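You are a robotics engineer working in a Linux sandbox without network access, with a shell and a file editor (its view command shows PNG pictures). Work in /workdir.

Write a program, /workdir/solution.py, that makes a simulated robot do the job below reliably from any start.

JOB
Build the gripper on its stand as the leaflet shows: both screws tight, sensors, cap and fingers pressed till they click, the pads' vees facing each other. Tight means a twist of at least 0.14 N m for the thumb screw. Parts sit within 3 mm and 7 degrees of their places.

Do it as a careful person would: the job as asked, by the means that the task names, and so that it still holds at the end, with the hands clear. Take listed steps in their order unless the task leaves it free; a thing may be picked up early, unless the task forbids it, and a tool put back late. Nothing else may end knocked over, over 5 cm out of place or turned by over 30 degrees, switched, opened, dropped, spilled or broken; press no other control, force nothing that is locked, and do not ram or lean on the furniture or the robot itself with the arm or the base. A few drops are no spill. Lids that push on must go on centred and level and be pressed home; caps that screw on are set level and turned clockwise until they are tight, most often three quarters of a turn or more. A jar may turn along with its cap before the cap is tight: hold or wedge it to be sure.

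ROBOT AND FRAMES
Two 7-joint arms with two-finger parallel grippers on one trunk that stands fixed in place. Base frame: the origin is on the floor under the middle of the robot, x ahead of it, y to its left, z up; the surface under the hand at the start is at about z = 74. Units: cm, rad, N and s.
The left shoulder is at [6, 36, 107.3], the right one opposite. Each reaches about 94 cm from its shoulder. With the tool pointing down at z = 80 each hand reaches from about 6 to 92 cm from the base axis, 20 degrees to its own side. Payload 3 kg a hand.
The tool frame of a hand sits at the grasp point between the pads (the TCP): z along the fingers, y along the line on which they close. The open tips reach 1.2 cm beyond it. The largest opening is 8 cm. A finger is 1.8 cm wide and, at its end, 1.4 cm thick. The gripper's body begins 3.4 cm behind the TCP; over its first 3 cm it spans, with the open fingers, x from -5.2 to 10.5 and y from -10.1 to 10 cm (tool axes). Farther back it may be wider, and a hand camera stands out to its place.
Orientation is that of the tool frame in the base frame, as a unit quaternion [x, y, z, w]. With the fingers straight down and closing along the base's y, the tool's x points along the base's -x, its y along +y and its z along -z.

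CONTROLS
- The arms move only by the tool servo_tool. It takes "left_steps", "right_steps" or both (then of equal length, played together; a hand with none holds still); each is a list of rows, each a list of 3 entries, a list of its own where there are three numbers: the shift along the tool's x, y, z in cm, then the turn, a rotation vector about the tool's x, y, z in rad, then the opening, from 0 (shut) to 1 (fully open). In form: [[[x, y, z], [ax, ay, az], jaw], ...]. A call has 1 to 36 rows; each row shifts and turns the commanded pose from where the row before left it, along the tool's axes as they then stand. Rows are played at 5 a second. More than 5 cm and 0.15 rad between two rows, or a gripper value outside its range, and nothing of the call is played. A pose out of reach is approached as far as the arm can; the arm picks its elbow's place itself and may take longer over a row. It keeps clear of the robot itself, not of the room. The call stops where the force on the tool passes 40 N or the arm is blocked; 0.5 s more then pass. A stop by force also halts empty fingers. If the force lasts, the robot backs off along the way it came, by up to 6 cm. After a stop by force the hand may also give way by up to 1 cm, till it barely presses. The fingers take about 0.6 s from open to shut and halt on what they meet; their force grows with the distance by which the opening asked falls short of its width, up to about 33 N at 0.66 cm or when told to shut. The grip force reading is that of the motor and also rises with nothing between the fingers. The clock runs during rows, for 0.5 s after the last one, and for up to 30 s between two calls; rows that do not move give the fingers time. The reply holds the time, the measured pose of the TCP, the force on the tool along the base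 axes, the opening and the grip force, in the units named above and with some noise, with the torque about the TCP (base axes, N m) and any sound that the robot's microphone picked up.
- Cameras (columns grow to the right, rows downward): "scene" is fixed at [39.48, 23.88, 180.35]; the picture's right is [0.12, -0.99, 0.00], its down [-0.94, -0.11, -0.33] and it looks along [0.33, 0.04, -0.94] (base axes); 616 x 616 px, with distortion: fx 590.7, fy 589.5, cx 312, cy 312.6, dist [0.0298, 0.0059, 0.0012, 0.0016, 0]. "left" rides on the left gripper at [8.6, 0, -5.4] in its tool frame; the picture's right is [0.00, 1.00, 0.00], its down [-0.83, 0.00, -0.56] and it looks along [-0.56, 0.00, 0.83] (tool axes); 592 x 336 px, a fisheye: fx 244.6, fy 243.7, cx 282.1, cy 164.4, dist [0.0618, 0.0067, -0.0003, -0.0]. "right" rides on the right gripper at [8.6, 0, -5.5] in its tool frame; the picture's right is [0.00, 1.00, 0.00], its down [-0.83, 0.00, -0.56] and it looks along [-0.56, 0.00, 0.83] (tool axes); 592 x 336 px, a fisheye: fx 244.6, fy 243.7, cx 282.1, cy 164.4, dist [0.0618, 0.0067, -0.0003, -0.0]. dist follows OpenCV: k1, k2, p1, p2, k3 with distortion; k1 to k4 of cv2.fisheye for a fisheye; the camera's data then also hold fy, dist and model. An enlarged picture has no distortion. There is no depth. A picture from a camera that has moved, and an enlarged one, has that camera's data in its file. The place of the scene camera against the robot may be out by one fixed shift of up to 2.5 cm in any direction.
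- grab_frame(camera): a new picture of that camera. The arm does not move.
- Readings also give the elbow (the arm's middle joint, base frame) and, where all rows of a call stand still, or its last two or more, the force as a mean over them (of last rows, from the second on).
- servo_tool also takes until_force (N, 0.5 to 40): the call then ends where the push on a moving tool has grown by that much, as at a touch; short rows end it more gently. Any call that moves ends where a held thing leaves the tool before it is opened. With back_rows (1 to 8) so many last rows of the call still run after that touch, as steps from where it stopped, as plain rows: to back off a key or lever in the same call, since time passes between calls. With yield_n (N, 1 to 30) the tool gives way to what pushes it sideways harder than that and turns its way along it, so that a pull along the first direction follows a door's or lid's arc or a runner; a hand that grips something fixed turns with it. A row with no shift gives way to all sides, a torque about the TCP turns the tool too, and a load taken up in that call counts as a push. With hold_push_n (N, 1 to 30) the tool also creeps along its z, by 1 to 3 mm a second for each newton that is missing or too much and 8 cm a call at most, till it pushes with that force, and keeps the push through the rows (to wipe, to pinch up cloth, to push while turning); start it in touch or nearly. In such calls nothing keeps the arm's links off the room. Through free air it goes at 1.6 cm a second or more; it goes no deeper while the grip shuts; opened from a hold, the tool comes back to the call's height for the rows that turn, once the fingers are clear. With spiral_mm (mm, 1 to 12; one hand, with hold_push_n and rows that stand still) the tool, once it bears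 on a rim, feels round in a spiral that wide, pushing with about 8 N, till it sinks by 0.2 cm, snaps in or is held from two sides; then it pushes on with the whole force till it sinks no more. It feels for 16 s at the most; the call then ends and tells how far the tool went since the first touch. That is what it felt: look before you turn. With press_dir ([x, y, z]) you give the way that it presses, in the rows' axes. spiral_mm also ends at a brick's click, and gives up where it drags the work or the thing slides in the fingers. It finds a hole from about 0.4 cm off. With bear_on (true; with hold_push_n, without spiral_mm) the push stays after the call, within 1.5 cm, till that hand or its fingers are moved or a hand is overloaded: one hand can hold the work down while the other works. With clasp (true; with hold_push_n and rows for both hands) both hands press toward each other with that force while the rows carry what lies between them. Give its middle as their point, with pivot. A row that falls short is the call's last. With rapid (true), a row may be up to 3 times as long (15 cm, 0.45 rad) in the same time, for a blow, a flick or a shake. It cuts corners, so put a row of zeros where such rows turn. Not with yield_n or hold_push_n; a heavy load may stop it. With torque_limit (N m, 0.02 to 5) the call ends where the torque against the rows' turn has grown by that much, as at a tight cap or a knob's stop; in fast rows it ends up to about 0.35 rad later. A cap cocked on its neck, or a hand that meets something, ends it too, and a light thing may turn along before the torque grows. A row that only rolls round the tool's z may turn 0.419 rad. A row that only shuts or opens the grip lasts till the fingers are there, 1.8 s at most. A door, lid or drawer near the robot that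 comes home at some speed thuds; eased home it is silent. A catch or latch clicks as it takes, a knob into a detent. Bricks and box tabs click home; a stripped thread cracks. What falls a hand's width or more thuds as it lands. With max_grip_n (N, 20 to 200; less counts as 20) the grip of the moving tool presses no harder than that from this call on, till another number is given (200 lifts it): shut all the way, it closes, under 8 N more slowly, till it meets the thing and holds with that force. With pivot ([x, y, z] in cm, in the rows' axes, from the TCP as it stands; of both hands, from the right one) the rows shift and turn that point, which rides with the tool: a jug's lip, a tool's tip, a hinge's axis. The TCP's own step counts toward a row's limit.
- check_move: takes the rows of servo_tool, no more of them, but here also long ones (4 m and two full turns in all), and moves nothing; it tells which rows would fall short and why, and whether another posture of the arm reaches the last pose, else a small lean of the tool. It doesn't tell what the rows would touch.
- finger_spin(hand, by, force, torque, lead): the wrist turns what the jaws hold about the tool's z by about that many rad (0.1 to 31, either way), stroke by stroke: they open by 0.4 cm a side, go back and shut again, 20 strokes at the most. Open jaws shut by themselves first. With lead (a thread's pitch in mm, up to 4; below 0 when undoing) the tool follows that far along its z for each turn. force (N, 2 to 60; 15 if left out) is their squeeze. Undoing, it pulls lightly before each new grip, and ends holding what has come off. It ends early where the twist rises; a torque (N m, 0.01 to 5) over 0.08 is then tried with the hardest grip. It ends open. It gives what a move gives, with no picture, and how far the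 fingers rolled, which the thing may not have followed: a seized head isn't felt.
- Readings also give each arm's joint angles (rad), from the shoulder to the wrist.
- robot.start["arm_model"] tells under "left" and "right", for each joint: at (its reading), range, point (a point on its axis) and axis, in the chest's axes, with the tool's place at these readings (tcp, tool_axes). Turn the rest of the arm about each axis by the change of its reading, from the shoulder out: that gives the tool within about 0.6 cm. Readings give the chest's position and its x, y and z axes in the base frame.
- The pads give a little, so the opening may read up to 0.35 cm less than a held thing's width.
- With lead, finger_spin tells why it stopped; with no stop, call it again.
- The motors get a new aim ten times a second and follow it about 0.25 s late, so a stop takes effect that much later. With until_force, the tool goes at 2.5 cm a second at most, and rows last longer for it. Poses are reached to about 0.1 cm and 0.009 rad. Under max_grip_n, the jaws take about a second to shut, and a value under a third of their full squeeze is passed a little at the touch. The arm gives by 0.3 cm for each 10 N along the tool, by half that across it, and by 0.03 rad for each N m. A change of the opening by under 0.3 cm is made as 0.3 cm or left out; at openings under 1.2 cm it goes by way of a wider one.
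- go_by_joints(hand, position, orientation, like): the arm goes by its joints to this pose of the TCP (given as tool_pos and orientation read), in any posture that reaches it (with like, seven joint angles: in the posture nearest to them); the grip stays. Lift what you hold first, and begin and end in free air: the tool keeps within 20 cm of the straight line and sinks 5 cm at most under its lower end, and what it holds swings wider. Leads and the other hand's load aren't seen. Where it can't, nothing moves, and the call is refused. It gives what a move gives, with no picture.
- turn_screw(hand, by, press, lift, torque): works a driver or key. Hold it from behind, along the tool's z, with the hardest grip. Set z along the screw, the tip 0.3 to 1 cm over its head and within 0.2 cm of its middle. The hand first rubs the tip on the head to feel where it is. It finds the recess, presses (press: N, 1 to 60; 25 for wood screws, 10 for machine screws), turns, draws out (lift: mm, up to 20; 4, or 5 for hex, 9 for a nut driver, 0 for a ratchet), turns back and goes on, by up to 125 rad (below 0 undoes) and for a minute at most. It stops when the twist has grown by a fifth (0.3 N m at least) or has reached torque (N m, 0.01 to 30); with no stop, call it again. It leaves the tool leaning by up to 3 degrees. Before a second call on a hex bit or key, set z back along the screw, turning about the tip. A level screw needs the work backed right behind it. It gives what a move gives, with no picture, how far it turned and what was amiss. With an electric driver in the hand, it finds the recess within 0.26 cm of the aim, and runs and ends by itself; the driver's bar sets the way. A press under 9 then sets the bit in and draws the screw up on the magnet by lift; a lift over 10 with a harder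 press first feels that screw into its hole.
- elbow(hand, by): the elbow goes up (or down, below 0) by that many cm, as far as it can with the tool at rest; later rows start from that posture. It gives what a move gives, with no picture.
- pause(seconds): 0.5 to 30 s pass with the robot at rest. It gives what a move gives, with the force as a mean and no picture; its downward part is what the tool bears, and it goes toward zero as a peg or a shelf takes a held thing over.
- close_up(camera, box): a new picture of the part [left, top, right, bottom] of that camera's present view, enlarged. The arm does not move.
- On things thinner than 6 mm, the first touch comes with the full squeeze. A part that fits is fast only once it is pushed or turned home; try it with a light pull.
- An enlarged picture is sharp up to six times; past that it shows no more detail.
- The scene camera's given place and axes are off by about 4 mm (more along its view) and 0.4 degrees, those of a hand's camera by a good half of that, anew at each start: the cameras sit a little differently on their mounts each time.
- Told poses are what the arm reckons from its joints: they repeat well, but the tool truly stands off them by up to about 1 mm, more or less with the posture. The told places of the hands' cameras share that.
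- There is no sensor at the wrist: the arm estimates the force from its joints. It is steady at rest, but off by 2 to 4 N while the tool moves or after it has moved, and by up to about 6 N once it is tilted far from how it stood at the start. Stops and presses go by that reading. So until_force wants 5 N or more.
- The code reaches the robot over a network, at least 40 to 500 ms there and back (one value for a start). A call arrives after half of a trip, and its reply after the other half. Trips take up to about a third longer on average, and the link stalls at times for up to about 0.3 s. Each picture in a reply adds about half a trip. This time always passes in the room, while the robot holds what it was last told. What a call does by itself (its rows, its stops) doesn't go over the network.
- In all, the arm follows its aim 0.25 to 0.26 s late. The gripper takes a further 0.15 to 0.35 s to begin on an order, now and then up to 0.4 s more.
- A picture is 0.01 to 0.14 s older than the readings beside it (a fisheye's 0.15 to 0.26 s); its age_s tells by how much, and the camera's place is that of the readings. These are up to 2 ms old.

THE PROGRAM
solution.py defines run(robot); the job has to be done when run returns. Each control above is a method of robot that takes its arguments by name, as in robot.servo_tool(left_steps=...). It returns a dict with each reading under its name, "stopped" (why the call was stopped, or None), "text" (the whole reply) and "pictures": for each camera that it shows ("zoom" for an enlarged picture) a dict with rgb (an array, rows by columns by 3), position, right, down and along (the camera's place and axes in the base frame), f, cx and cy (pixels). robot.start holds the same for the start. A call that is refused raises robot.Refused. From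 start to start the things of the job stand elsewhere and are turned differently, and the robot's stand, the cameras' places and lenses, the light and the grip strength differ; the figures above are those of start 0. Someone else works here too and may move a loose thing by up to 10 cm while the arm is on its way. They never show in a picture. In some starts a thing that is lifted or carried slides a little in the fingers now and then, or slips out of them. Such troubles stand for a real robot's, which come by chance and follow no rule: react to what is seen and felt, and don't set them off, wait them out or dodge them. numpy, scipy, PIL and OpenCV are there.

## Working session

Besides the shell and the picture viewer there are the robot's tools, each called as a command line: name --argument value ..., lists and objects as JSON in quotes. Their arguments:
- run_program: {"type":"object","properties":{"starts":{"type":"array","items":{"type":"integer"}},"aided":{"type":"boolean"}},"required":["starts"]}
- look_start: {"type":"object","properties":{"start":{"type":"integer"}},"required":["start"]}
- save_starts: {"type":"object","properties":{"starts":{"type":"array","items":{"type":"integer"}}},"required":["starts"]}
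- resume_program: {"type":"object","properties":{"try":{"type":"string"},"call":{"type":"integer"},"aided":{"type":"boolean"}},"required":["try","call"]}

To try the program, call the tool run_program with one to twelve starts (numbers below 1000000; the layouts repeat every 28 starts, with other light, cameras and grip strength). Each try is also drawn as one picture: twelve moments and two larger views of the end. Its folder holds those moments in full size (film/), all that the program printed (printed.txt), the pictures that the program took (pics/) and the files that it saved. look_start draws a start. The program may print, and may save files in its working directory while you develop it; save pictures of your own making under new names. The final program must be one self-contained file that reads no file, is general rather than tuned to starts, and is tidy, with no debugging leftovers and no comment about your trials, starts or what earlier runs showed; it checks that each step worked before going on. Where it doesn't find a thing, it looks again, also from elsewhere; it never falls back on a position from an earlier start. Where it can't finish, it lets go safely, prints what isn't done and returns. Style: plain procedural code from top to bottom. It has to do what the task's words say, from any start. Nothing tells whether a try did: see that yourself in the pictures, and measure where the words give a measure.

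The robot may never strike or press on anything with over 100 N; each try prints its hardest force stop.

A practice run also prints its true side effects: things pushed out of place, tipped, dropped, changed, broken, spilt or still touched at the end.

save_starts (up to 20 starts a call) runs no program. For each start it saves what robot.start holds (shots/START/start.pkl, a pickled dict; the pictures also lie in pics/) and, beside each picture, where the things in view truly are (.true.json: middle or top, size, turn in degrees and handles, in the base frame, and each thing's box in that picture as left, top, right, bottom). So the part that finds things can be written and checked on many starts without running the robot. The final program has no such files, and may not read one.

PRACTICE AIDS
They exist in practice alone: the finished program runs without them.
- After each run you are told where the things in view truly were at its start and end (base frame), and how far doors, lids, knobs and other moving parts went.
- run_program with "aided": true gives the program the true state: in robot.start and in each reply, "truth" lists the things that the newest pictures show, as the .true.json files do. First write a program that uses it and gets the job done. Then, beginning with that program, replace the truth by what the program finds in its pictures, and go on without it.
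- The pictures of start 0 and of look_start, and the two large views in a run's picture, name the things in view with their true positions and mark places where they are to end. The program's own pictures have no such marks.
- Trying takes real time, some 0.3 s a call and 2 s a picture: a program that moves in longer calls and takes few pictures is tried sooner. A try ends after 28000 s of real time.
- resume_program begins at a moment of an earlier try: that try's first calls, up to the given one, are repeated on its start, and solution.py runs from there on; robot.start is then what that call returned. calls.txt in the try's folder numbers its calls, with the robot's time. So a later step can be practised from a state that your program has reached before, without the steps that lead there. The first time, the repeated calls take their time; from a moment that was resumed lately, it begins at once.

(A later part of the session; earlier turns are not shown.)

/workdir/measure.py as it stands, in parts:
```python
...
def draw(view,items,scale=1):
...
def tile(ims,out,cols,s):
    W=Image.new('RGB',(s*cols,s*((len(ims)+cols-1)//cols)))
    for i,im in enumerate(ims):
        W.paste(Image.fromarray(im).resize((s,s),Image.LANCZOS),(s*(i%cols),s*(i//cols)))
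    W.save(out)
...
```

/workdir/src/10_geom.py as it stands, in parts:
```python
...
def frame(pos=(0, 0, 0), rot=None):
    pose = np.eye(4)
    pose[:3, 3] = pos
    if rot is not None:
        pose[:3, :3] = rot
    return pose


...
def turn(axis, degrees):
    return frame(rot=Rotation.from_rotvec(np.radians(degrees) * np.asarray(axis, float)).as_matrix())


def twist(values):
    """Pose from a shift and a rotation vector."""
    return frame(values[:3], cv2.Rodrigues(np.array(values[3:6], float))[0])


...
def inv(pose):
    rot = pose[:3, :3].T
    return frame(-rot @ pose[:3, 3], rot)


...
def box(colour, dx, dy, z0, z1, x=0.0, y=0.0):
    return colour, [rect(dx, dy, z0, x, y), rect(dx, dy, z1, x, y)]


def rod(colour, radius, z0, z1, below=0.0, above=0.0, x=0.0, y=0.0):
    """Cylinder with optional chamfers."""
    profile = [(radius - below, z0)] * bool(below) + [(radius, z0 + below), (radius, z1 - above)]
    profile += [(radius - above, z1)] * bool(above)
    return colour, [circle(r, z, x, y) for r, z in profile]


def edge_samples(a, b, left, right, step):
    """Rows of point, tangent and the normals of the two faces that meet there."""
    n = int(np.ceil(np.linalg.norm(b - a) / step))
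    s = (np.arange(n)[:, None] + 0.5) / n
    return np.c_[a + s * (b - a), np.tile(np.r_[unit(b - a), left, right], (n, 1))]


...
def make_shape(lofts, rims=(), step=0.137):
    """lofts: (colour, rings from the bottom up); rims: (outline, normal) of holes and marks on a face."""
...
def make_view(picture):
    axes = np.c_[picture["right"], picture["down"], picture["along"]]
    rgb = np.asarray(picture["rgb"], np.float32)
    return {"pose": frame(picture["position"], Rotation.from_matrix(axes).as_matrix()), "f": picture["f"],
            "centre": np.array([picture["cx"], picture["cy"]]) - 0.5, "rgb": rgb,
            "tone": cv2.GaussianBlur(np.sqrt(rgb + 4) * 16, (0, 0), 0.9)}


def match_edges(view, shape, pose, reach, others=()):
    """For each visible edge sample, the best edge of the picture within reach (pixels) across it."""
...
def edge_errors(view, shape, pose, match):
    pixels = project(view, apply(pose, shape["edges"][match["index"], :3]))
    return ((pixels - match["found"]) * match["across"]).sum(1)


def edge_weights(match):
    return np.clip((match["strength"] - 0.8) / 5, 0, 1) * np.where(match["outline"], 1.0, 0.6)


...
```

View /workdir/start0/pics/000_scene.png

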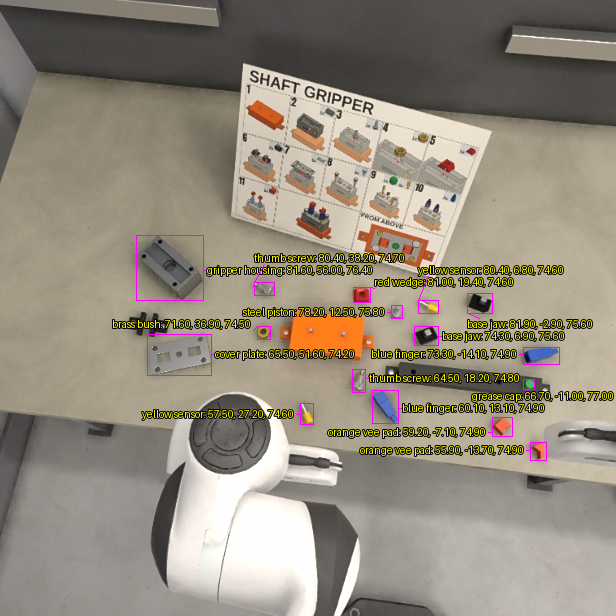

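```bash
cd /workdir && python3 -c "
import pickle,json
s=pickle.load(open('shots/0/start.pkl','rb'))
print(s.keys())
print(json.dumps(s['arm_model'],default=lambda a:a.tolist()))
print(s['text'][:3000])
"; ls shots/0/pics; cat shots/0/pics/*scene*.true.json | head -c 3500
```

```text
dict_keys(['stopped', 'text', 't', 'left_tool_pos', 'left_orientation', 'left_ft_force', 'left_wrist_torque', 'left_gripper_width', 'left_gripper_force', 'left_joint angles', 'left_elbow', 'right_tool_pos', 'right_orientation', 'right_ft_force', 'right_wrist_torque', 'right_gripper_width', 'right_gripper_force', 'right_joint angles', 'right_elbow', 'chest position', 'chest axes', 'pictures', 'arm_model'])
{"left": {"at": [0.02496, -0.36669, 0.08796, 2.6337, 0.04119, 0.87301, 0.08116], "range": [[-2.86234, 2.86234], [-1.72788, 1.72788], [-2.86234, 2.86234], [0.10472, 3.03687], [-2.86234, 2.86234], [-0.57596, 3.12414], [-3.64774, 2.07694]], "point": [[6.0, 36.0, 0.0], [6.0, 36.0, 0.0], [-5.33, 36.28, 29.5], [2.33, 35.37, 32.45], [36.92, 32.23, 14.11], [36.92, 32.23, 14.11], [45.7, 31.52, 3.42]], "axis": [[0.0, 0.0, -1.0], [0.0249, 0.9997, 0.0], [0.3584, -0.0089, -0.9335], [0.1068, 0.9938, 0.0315], [-0.7642, 0.0618, 0.642], [0.0805, 0.9968, -0.0001], [-0.0007, 0.0001, 1.0]], "slides": [false, false, false, false, false, false, false], "tcp": [45.71, 31.52, -6.58], "tool_axes": [[-1.0, -0.0006, -0.0007], [-0.0006, 1.0, -0.0001], [0.0007, -0.0001, -1.0]]}, "right": {"at": [0.4194, -0.09669, 0.09023, 2.16229, 0.00873, 1.07792, 0.5044], "range": [[-2.86234, 2.86234], [-1.72788, 1.72788], [-2.86234, 2.86234], [0.10472, 3.03687], [-2.86234, 2.86234], [-0.57596, 3.12414], [-3.64774, 2.07694]], "point": [[6.0, -36.0, 0.0], [6.0, -36.0, 0.0], [3.21, -37.24, 31.45], [10.38, -33.23, 32.25], [43.35, -14.94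, 21.26], [43.35, -14.94, 21.26], [51.04, -10.7, 10.54]], "axis": [[0.0, 0.0, 1.0], [-0.4072, 0.9134, 0.0], [-0.0882, -0.0393, 0.9953], [-0.4874, 0.8732, -0.0087], [0.7703, 0.4252, -0.4751], [-0.4837, 0.8752, -0.001], [-0.0014, -0.0019, -1.0]], "slides": [false, false, false, false, false, false, false], "tcp": [51.02, -10.72, 0.54], "tool_axes": [[-1.0, -0.0005, 0.0014], [-0.0005, 1.0, -0.0019], [-0.0014, -0.0019, -1.0]]}}
t: 0.0
left_tool_pos: [45.71, 31.5, 100.71]
left_orientation: [0.0, 1.0, 0.0, 0.0]
left_ft_force: [0.0, 0.0, 0.0]
left_wrist_torque: [0.0, 0.0, 0.0]
left_gripper_width: 8.0
left_gripper_force: 0.1
left_joint angles: [0.024, -0.367, 0.087, 2.634, 0.042, 0.873, 0.082]
left_elbow: [2.29, 35.41, 139.69]
right_tool_pos: [51.01, -10.72, 107.85]
right_orientation: [0.0, 1.0, -0.001, -0.001]
right_ft_force: [0.0, 0.0, 0.0]
right_wrist_torque: [0.0, 0.0, 0.0]
right_gripper_width: 8.0
right_gripper_force: 0.1
right_joint angles: [0.419, -0.096, 0.091, 2.162, 0.009, 1.079, 0.504]
right_elbow: [10.4, -33.2, 139.5]
chest position: [0.01, 0.01, 107.3]
chest axes: [[1.0, 0.0, 0.0], [0.0, 1.0, 0.0], [0.0, 0.0, 1.0]]
000_left.json
000_left.png
000_left.true.json
000_right.json
000_right.png
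000_right.true.json
000_scene.json
000_scene.png
000_scene.true.json
{"time_s": 0.0, "things": [{"name": "gripper housing", "centre": [81.6, 56.0, 76.4], "size": [11.0, 5.6, 4.8], "yaw": -125.0, "tilt": 0, "foot_top_z": [74.0, 78.8], "box": [136, 235, 203, 300]}, {"name": "steel piston", "centre": [78.2, 12.5, 75.8], "size": [2.0, 2.0, 3.6], "yaw": 32.0, "tilt": 0, "foot_top_z": [74.0, 77.6], "box": [391, 305, 402, 318]}, {"name": "brass bush", "centre": [71.6, 36.9, 74.5], "size": [2.4, 2.4, 1.0], "yaw": -73.0, "tilt": 0, "foot_top_z": [74.0, 75.0], "box": [257, 326, 270, 339]}, {"name": "red wedge", "centre": [81.0, 19.4, 74.6], "size": [3.2, 2.4, 1.3], "yaw": 98.0, "tilt": 0, "foot_top_z": [74.0, 75.3], "box": [353, 287, 370, 302]}, {"name": "base jaw", "centre": [74.3, 6.9, 75.6], "size": [3.7, 2.5, 3.3], "yaw": -61.0, "tilt": 0, "foot_top_z": [74.0, 77.3], "box": [414, 326, 438, 345]}, {"name": "orange vee pad", "centre": [59.2, -7.1, 74.9], "size": [2.0, 2.2, 1.8], "yaw": 48.0, "tilt": 0, "foot_top_z": [74.0, 75.8], "box": [492, 417, 512, 436]}, {"name": "base jaw", "centre": [81.9, -2.9, 75.6], "size": [3.7, 2.5, 3.3], "yaw": 73.0, "tilt": 0, "foot_top_z": [74.0, 77.3], "box": [467, 293, 492, 313]}, {"name": "orange vee pad", "centre": [55.9, -13.7, 74.9], "size": [2.0, 2.2, 1.8], "yaw": -59.0, "tilt": 0, "foot_top_z": [74.0, 75.8], "box": [530, 442, 546, 460]}, {"name": "cover plate", "centre": [65.5, 51.6, 74.2], "size": [11.0, 5.6, 0.5], "yaw": -71.0, "tilt": 0, "foot_top_z": [74.0, 74.5], "box": [147, 334, 211, 375]}, {"name": "blue finger", "centre": [60.1, 13.1, 74.9], "size": [2.0, 2.0, 5.9], "yaw": -140.0, "tilt": 94, "foot_top_z": [73.7, 76.1], "box": [372, 390, 398, 423]}, {"name": "blue finger", "centre": [73.3, -14.1, 74.9], "size": [2.0, 2.0, 5.9], "yaw":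 -70.0, "tilt": 94, "foot_top_z": [73.7, 76.1], "box": [523, 347, 559, 364]}, {"name": "thumb screw", "centre": [80.4, 38.2, 74.7], "size": [1.8, 1.8, 3.9], "yaw": 122.0, "tilt": 81, "foot_top_z": [73.4, 76.1], "box": [254, 282, 274, 295]}, {"name": "yellow sensor", "centre": [57.5, 27.2, 74.6], "size": [1.3, 1.3, 3.8], "yaw": 30.0, "tilt": 90, "foot_top_z": [74.0, 75.3], "box": [300, 403, 313, 424]}, {"name": "thumb screw", "centre": [64.5, 18.2, 74.8], "size": [1.8, 1.8, 3.9], "yaw": -64.0, "tilt": 81, "foot_top_z": [73.4, 76.1], "box": [352, 369, 365, 392]}, {"name": "yellow sensor", "centre": [80.4, 6.8, 74.6], "size": [1.3, 1.3, 3.8], "yaw": 68.0, "tilt": 90, "foot_top_z": [74.0, 75.3], "box": [418, 300, 438, 313]}, {"name": "grease cap", "centre": [66.7, -11.0, 77.0], "size": [1.6, 1.6, 1.6], "yaw": -90.0, "tilt": 0, "foot_top_z": [76.2, 77.8], "box": [523, 379, 534, 389]}]}
```

```bash
cd /workdir && cat > /tmp/v.py <<'E'
from measure import *
D=pickle.load(open('runs/011_start6/D.pkl','rb'))
ims=[p['rgb'] for h in('left','right') for P,w,p in D[h,'f']]
print([(w,p['f'],p['cx'],p['cy']) for P,w,p in D['left','f']])
tile(ims,'pics/m0.png',3,500)
E
PYTHONPATH=. python3 /tmp/v.py; grep -h "commanded" -r runs/*/calls.txt runs/*/printed.txt | head -3 | cut -c1-500; head -c 1200 runs/011_start13/calls.txt
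```

```text
ins [72.04 25.07 81.22] F [-0.9 -1.2 -4.6] T [0.15, -0.3, 0.19] w 5.6 33.1 stopped in row 9 (left hand): the force on the tool changed by as much as was asked; the commanded pose now lies on the row's line, as far along as the tool got ["stopped in row 9 (left hand): the force on the tool changed by as much as was asked; the commanded pose now lies on the row's line, as far along as the tool got"]
ins [72.05 24.98 81.68] F [-2.4 -1.4  2.1] T [0.12, -0.26, 0.07] w 0.9 33.4 stopped in row 18 (left hand): the force on the tool changed by as much as was asked; the commanded pose now lies on the row's line, as far along as the tool got ["stopped in row 18 (left hand): the force on the tool changed by as much as was asked; the commanded pose now lies on the row's line, as far along as the tool got"]
down [71.61 36.78 78.41] F [-2.5 -0.8 -0.2] T [0.02, -0.36, 0.02] w 4.0 0.0 stopped in row 2 (left hand): the force on the tool changed by as much as was asked; the commanded pose now lies on the row's line, as far along as the tool got ["stopped in row 2 (left hand): the force on the tool changed by as much as was asked; the commanded pose now lies on the row's line, as far along as the tool got"]
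1 2.4 s servo_tool
2 3.9 s servo_tool
3 6.8 s servo_tool
4 7.2 s close_up
5 8.5 s servo_tool
6 8.9 s close_up
7 13.1 s servo_tool
8 13.5 s close_up
9 14.2 s close_up
10 16.7 s servo_tool
11 17.1 s close_up
12 19.1 s servo_tool
13 23.0 s servo_tool
14 23.5 s close_up
15 26.4 s servo_tool
16 26.8 s close_up
17 29.8 s servo_tool
18 30.2 s close_up
19 33.2 s servo_tool
20 33.6 s close_up
21 35.1 s servo_tool
22 35.5 s close_up
23 36.8 s servo_tool
24 37.2 s close_up
25 38.5 s servo_tool
26 38.9 s close_up
27 42.8 s servo_tool
28 43.2 s close_up
29 47.5 s servo_tool
30 47.9 s close_up
31 49.3 s servo_tool
32 52.4 s servo_tool
33 52.8 s close_up
34 54.3 s servo_tool
35 54.7 s close_up
36 57.3 s servo_tool
37 57.7 s close_up
38 58.3 s close_up
39 60.8 s servo_tool
40 61.3 s close_up
41 63.4 s servo_tool
42 68.0 s servo_tool
43 68.4 s close_up
44 69.7 s servo_tool
45 70.1 s close_up
46 71.5 s servo_tool
47 71.9 s close_up
48 73.3 s servo_tool
49 73.7 s close_up
50 75.0 s servo_tool
51 75.5 s close_up
52 76.8 s servo_tool
53 77.2 s close_up
54 78.5 s servo_tool
55 78.9 s close_up
56 80.2 s servo_tool
57 80.7 s close_up
58 81.9 s servo_tool
59 82.3 s close_up
60 83.6 s servo_toolTraceback (most recent call last):
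  File "/tmp/v.py", line 1, in <module>
    from measure import *
  File "/workdir/measure.py", line 2, in <module>
    exec(open('src/10_geom.py').read())
    ~~~~^^^^^^^^^^^^^^^^^^^^^^^^^^^^^^^
  File "<string>", line 1, in <module>
ModuleNotFoundError: No module named 'cv2'
```

View /workdir/pics/m0.png

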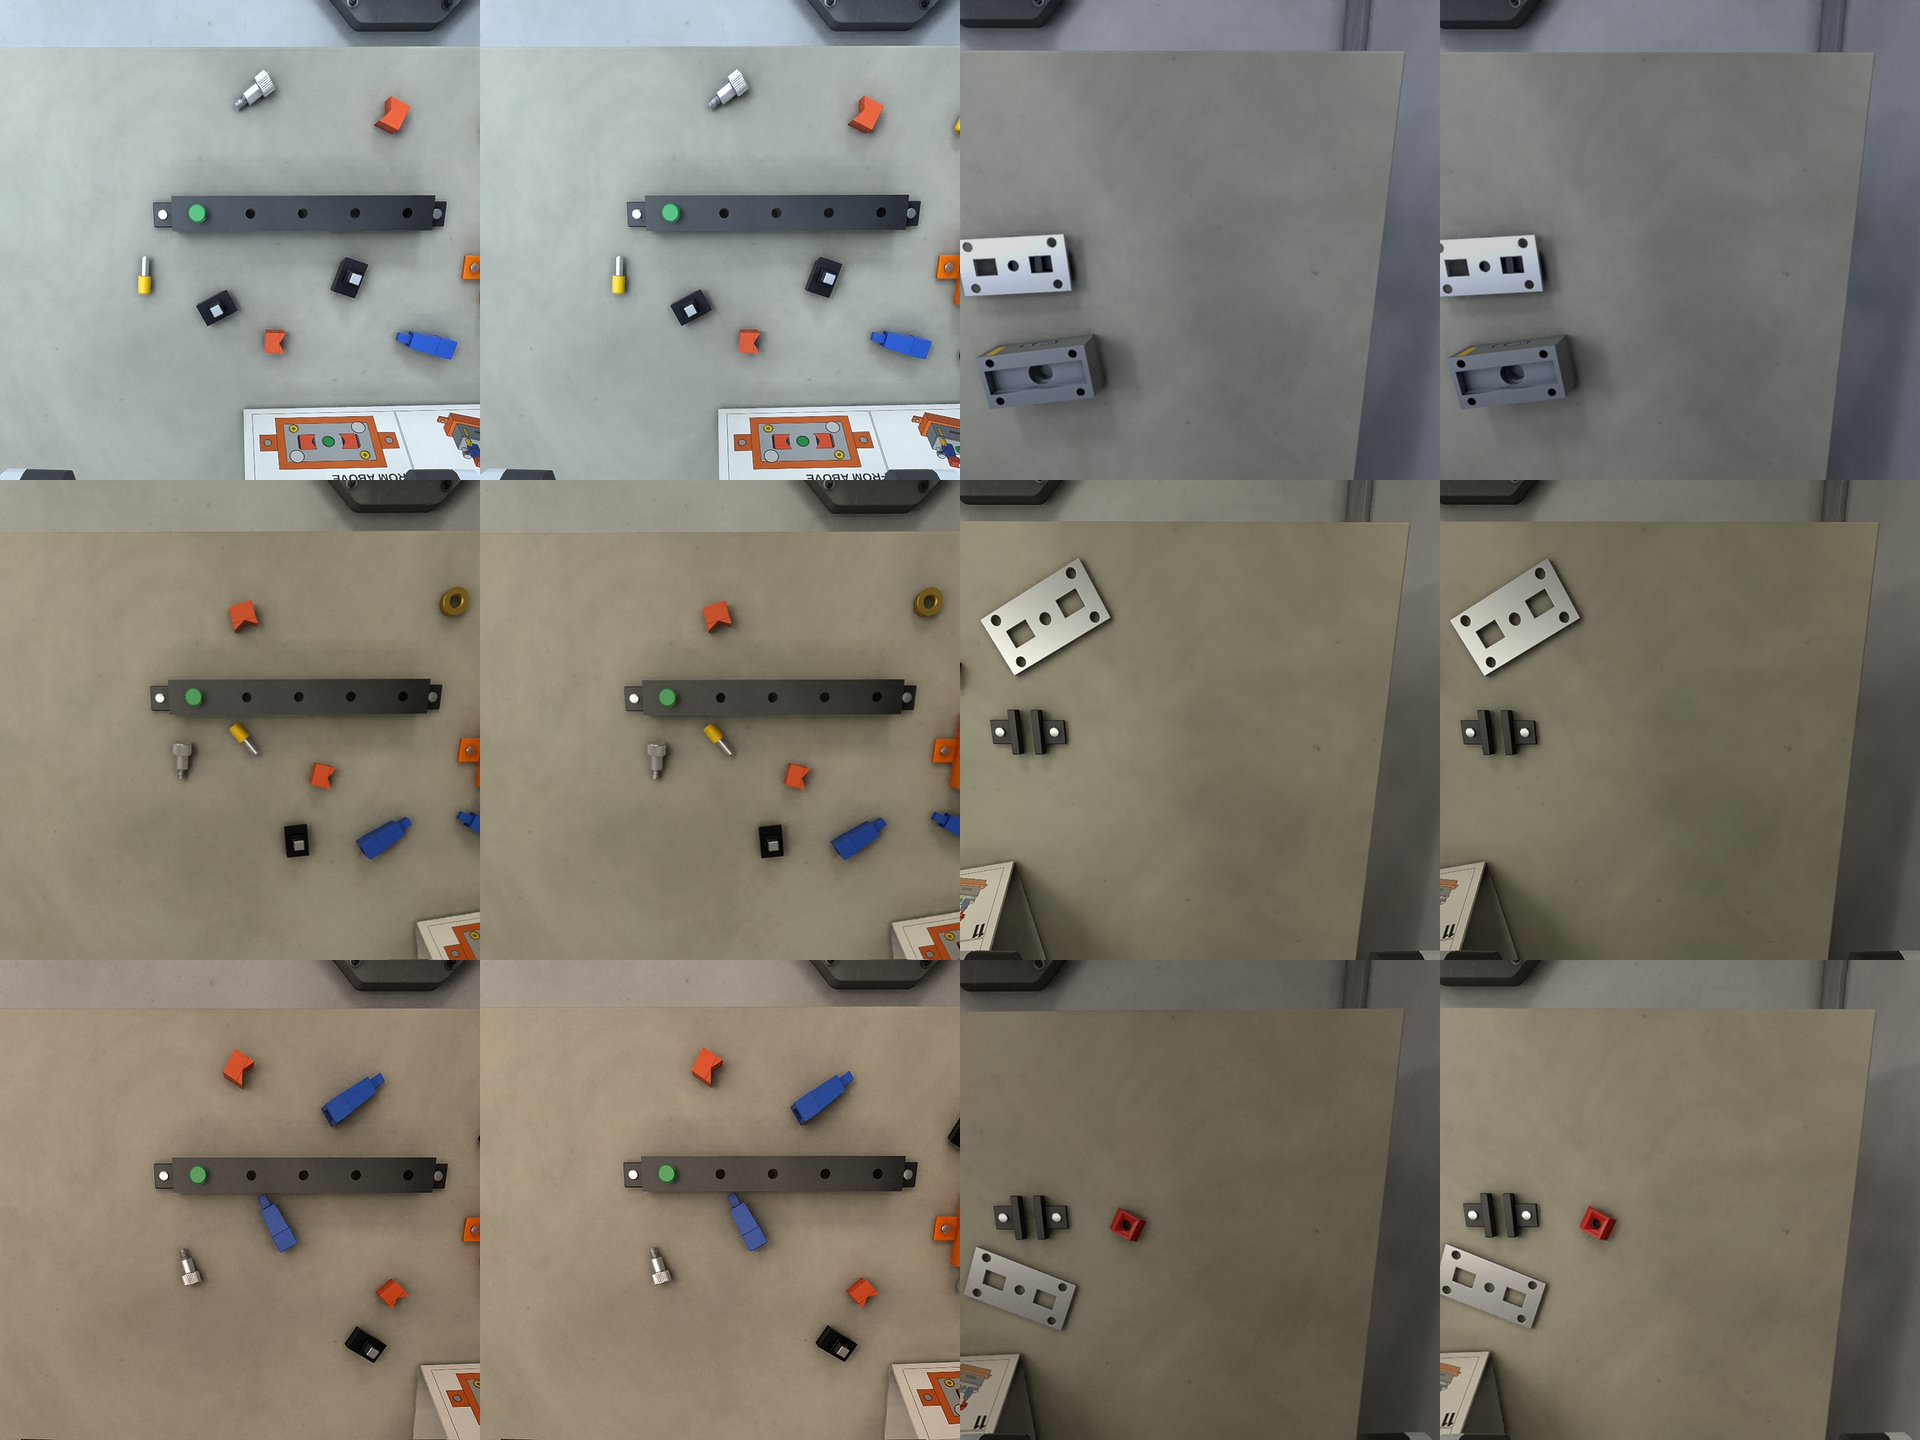

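```bash
cd /workdir && cp /tmp/v.py v.py && python3 v.py
```

```text
[(7.99, 792.9, 764.7, -169.0), (7.99, 790.3, -175.4, -168.3), (2.05, 868.8, 294.2, -128.0)]
```

View /workdir/pics/m0.png

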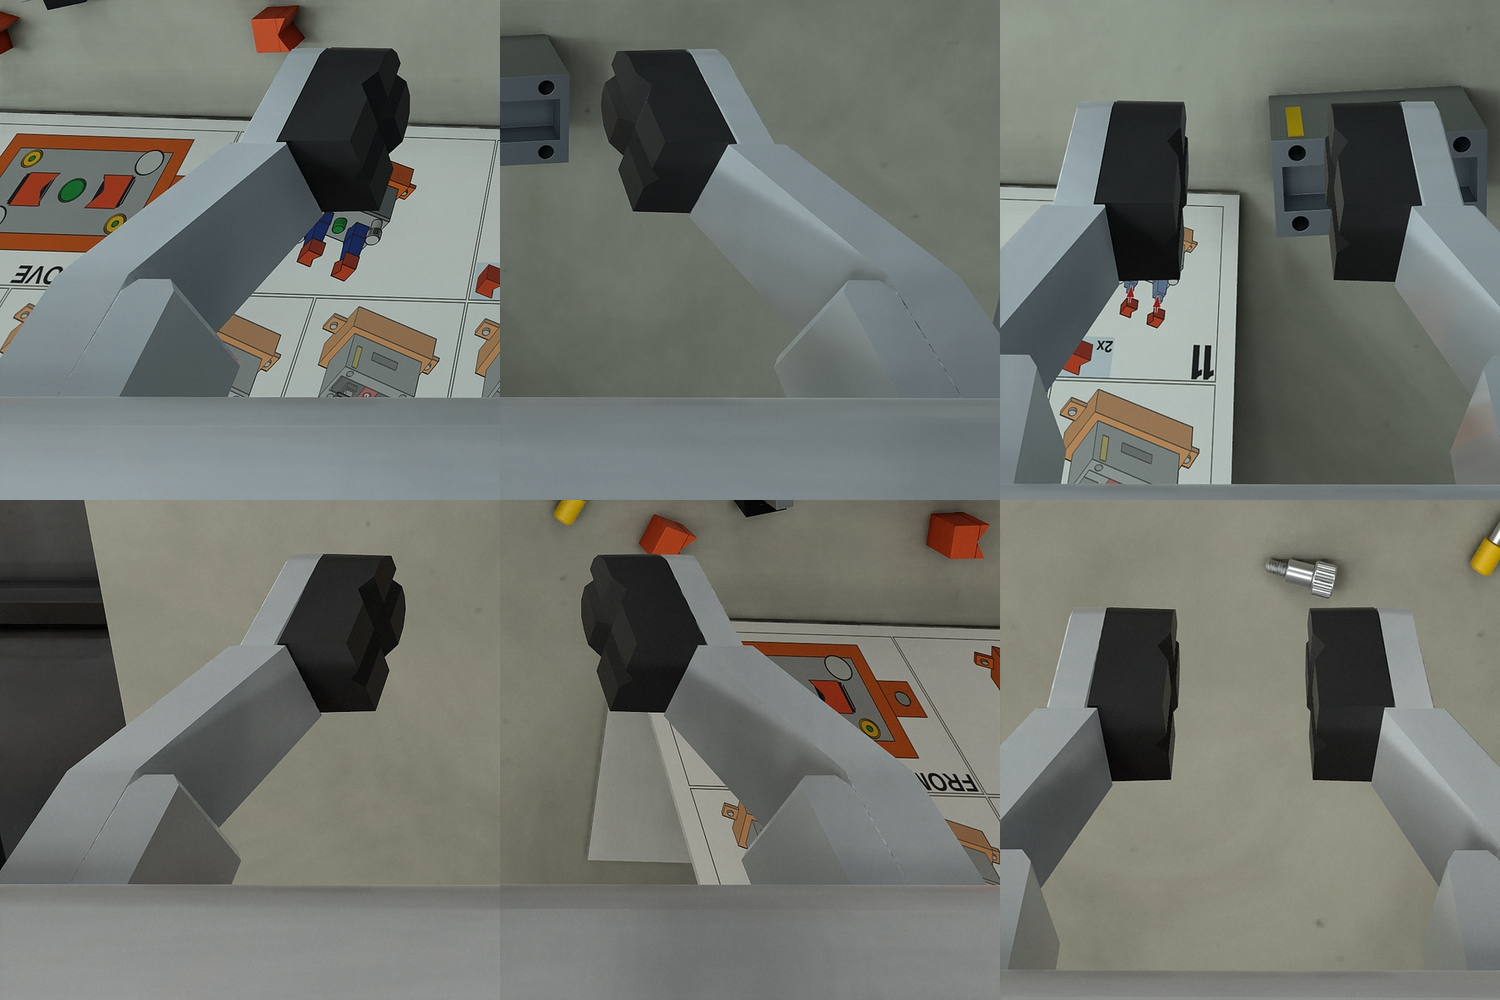

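```bash
cd /workdir && cat > bundle.py <<'E'
from measure import *
import glob,functools
def solve(obs,val,prior,reach,rounds=5):
    """obs: list of (indices, fn(values[indices]) -> (view,shape,pose,others))"""
    n=len(val); blocks=[]
    for idx,fn in obs:
        v,s,P,o=fn(val[idx]); m=match_edges(v,s,P,reach,o)
        if not len(m['index']): continue
        e0=edge_errors(v,s,P,m); J=[]
        for k in range(len(idx)):
            x=val[idx].copy(); x[k]+=1e-5; v,s,P,o=fn(x); J.append((edge_errors(v,s,P,m)-e0)/1e-5)
        blocks.append((idx,e0,np.array(J).T,edge_weights(m)))
    step=np.zeros(n); scale=reach/3
    for k in range(rounds):
        H=np.diag(prior**-2.); g=val/prior**2
        for idx,e0,J,w0 in blocks:
            w=w0/(1+((e0+J@step[idx])/(scale*(1+2*.4**k)))**2)**2/(4+scale**2)
            H[np.ix_(idx,idx)]+=J.T@(J*w[:,None]); g[idx]+=J.T@(w*e0)
        step=-np.linalg.solve(H,g)
    res=[np.median(abs((e0+J@step[idx])[w>.3])) if (w>.3).any() else 9 for idx,e0,J,w in blocks]
    return val+step,np.array(res),np.sqrt(np.diag(np.linalg.inv(H)))
class Params:
    def __init__(s): s.pr=[]
    def new(s,pr): n=len(s.pr); s.pr+=list(pr); return np.arange(n,len(s.pr))
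E
cat > fingfit.py <<'E'
from bundle import *
def segs(q):
    a,z0,y1,y2,y1b,y2b,tx,tz,ly0,lx1,ly1,by0,bx1,by1,hx,hz,t0,t1=q
    return [((a,y1,z0+.1),(a,y1b,.6)),((a,y2,z0+.1),(a,y2b,.6)),((tx,.25,tz),(tx,1.3,tz)),((-a,.15,z0),(-a,.75,z0)),
            ((a+.03,ly0,z0-.1),(lx1,ly1,-2.1)),((-a,by0,z0-.1),(-bx1,by1,-1.9)),((-.7,t0,z0),(.6,t1,z0)),((a,1.0,z0),(a,1.35,z0)),((a,.15,z0),(a,.8,z0))],((hx,-3,hz),(hx,3,hz))
@functools.lru_cache(500)
def shape(q,w):
    s,body=segs(q)
    L=[np.array(g)*[1,k,1]+[0,k*w/2,0] for g in s for k in(1,-1)]+[np.array(body)]
    e=np.vstack([edge_samples(l[0],l[1],X,X,10*np.linalg.norm(l[1]-l[0])/119) for l in L])
    return {'solids':[],'edges':e,'sharp':np.ones(len(e),bool),'middle':np.zeros(3),'radius':0}
@functools.lru_cache(50)
def stand(l,w,h,px,pr,ph): return make_shape([box('o',l,w,-h,0)]+[rod('m',pr,0,ph,0,.12,s*px) for s in(-1,1)],(),0.237)
q0=np.array([.875,-.68,.86,1.42,.85,1.38,.7,1.08,1.6,1.0,2.4,.9,1.0,1.55,1.4,-3.5,.82,.82]); d0=np.array([13,7.6,3,3,.4,.9])+.0007
Pm=Params(); qp=np.r_[.05,.3,np.full(16,.2)]; qp[6]=.05; qp[14]=.1
iq=Pm.new(qp); idm=Pm.new([.03,.03,.1,.05,.05,.1]); obs=[]; cams=[]; I=np.eye(4); stands=[]
def fing(P,w,p,ic):
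    v=make_view(p); v['pose']=inv(P)@v['pose']
    obs.append((np.r_[iq,ic],lambda x:(dict(v,pose=v['pose']@twist(x[18:])),shape(tuple(q0+x[:18]),round(w)),I,())))
def st(P,p,ic,isn,S):
    v=make_view(p); C=inv(P)@v['pose']; ik=Pm.new([.05]*3+[.001]*3)
    obs.append((np.r_[idm,ic,isn,ik],lambda x:(dict(v,pose=P@twist(x[18:])@C@twist(x[6:12])),stand(*(d0+x[:6])),frame(S)@twist(x[12:18])@turn(Z,-90),())))
CP=[.2,.2,.25,.004,.004,.004]
for f in sorted(glob.glob('runs/011_*/D.pkl')):
    D=pickle.load(open(f,'rb')); isn=Pm.new([.1,.1,.05,.001,.001,.003]); stands.append(isn)
    for h in('left','right'):
        ic=Pm.new(CP); cams.append(ic)
        for P,w,p in D[h,'f']: fing(P,w,p,ic)
        if h=='left' or '_start6' in f:
            for P,w,p in D[h]: st(P,p,ic,isn,D['S'])
for f in sorted(glob.glob('runs/010_*/D.pkl')):
    D=pickle.load(open(f,'rb'))
    for h in D:
        ic=Pm.new(CP); cams.append(ic)
        for P,w,p in D[h]:
            if w>7: fing(P,w,p,ic)
pr=np.array(Pm.pr); val=np.zeros(len(pr))
for it,reach in enumerate((30,22,15,10,10,6,4,3,3)):
    p=pr.copy()
    if it<3: p[:24]=.003
    val,res,sd=solve(obs,val,p,reach); print(reach,np.median(res),res.max())
print(np.round(res,1))
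print(np.round(q0+val[iq],3).tolist(),np.round(sd[iq],3)); print(np.round(d0+val[idm],3)); print(np.round([val[i] for i in stands],3))
print(np.round(np.array([val[i] for i in cams])*[10,10,10,57,57,57],2))
s,b=segs(q0+val[iq]); print(np.round(s,3).tolist(),np.round(b,3).tolist())
ims=[]
for i in(0,2,3,7,13,14):
    v,s,P,o=obs[i][1](val[obs[i][0]]); ims.append(draw(v,[(s,P)]))
tile(ims,'pics/m0.png',3,500)
E
time python3 fingfit.py
```

```text
30 1.9056851904508358 21.507336133887275
22 1.6785537556014196 4.179717120938619
15 1.300473864078965 3.667367553664031
10 0.4438655063512343 1.411348908467013
10 0.4363046366530733 1.4207930996780027
6 0.37288087179886115 1.2518003686397239
4 0.3252880134102162 0.8458014490306476
3 0.2955345395618485 0.834376028378945
3 0.2897659054068819 0.8454413929123872
[0.5 0.6 0.5 0.3 0.3 0.4 0.2 0.4 0.4 0.4 0.3 0.5 0.2 0.3 0.8 0.2 0.3 0.8
 0.2 0.2 0.4 0.3 0.2 0.2 0.4 0.3 0.3 0.4 0.3 0.8 0.3 0.3 0.8 0.2 0.4 0.6
 0.3 0.3 0.3 0.5 0.3 0.5 0.2 0.3 0.7 0.2 0.1 0.5 0.3 0.3 0.4 0.2 0.2 0.2
 0.2 0.3 0.2 0.6 0.3 0.8 0.4 0.3 0.2 0.3 0.3 0.3 0.3 0.5 0.3 0.2 0.3 0.2
 0.2 0.2 0.2 0.2 0.2 0.2 0.1 0.4 0.4 0.2 0.6 0.1 0.2 0.3 0.2 0.2 0.2 0.2
 0.2 0.2 0.1]
[0.88, -0.654, 0.935, 1.424, 0.933, 1.417, 0.695, 1.01, 1.571, 0.98, 2.405, 0.806, 1.044, 1.518, 1.424, -3.533, 0.835, 0.835] [0.003 0.026 0.005 0.005 0.005 0.005 0.046 0.046 0.007 0.089 0.103 0.006
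 0.034 0.028 0.07  0.032 0.005 0.005]
[12.966  7.548  2.839  3.002  0.401  0.883]
[[-0.008  0.018 -0.051  0.    -0.    -0.001]
 [-0.01  -0.048 -0.035 -0.     0.    -0.002]
 [ 0.006 -0.005 -0.049 -0.    -0.    -0.001]
 [ 0.047  0.007 -0.019  0.001  0.    -0.   ]]
[[ 0.4  -1.   -4.15  0.07  0.05 -0.04]
 [-0.94  2.71 -3.07  0.09  0.12 -0.08]
 [ 1.15  3.45  1.82 -0.08 -0.05  0.08]
 [-0.21 -0.22 -4.52 -0.01 -0.02  0.05]
 [ 1.15  0.89 -4.23  0.01  0.01  0.08]
 [ 1.26  0.56 -2.61 -0.01  0.04 -0.2 ]
 [-2.22 -0.73 -4.32 -0.24  0.13 -0.13]
 [ 0.24 -2.59 -8.49  0.16  0.06 -0.02]
 [ 0.87  0.78  0.55  0.02 -0.02 -0.02]
 [ 0.01 -0.58  0.49  0.11 -0.07 -0.1 ]
 [-0.52  1.64  1.23 -0.05  0.02  0.17]
 [ 1.23  0.06 -1.65  0.    0.03 -0.07]
 [-0.38  1.67 -3.28 -0.1  -0.05 -0.09]
 [-1.03  0.58 -1.26 -0.03 -0.1  -0.12]
 [-0.59  1.51 -2.23 -0.06  0.1   0.29]
 [-0.58  1.84  4.79 -0.04 -0.01  0.05]
 [ 1.23 -0.01  1.24 -0.04 -0.04 -0.14]
 [ 0.89  1.59  1.08 -0.03  0.15  0.2 ]
 [-0.23 -0.4  -1.68 -0.06 -0.03 -0.04]
 [ 1.51 -1.05 -1.55  0.02  0.08  0.08]]
[[[0.88, 0.935, -0.554], [0.88, 0.933, 0.6]], [[0.88, 1.424, -0.554], [0.88, 1.417, 0.6]], [[0.695, 0.25, 1.01], [0.695, 1.3, 1.01]], [[-0.88, 0.15, -0.654], [-0.88, 0.75, -0.654]], [[0.91, 1.571, -0.754], [0.98, 2.405, -2.1]], [[-0.88, 0.806, -0.754], [-1.044, 1.518, -1.9]], [[-0.7, 0.835, -0.654], [0.6, 0.835, -0.654]], [[0.88, 1.0, -0.654], [0.88, 1.35, -0.654]], [[0.88, 0.15, -0.654], [0.88, 0.8, -0.654]]] [[1.424, -3.0, -3.533], [1.424, 3.0, -3.533]]
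real	0m6.547s
user	0m6.624s
sys	0m0.878s
```

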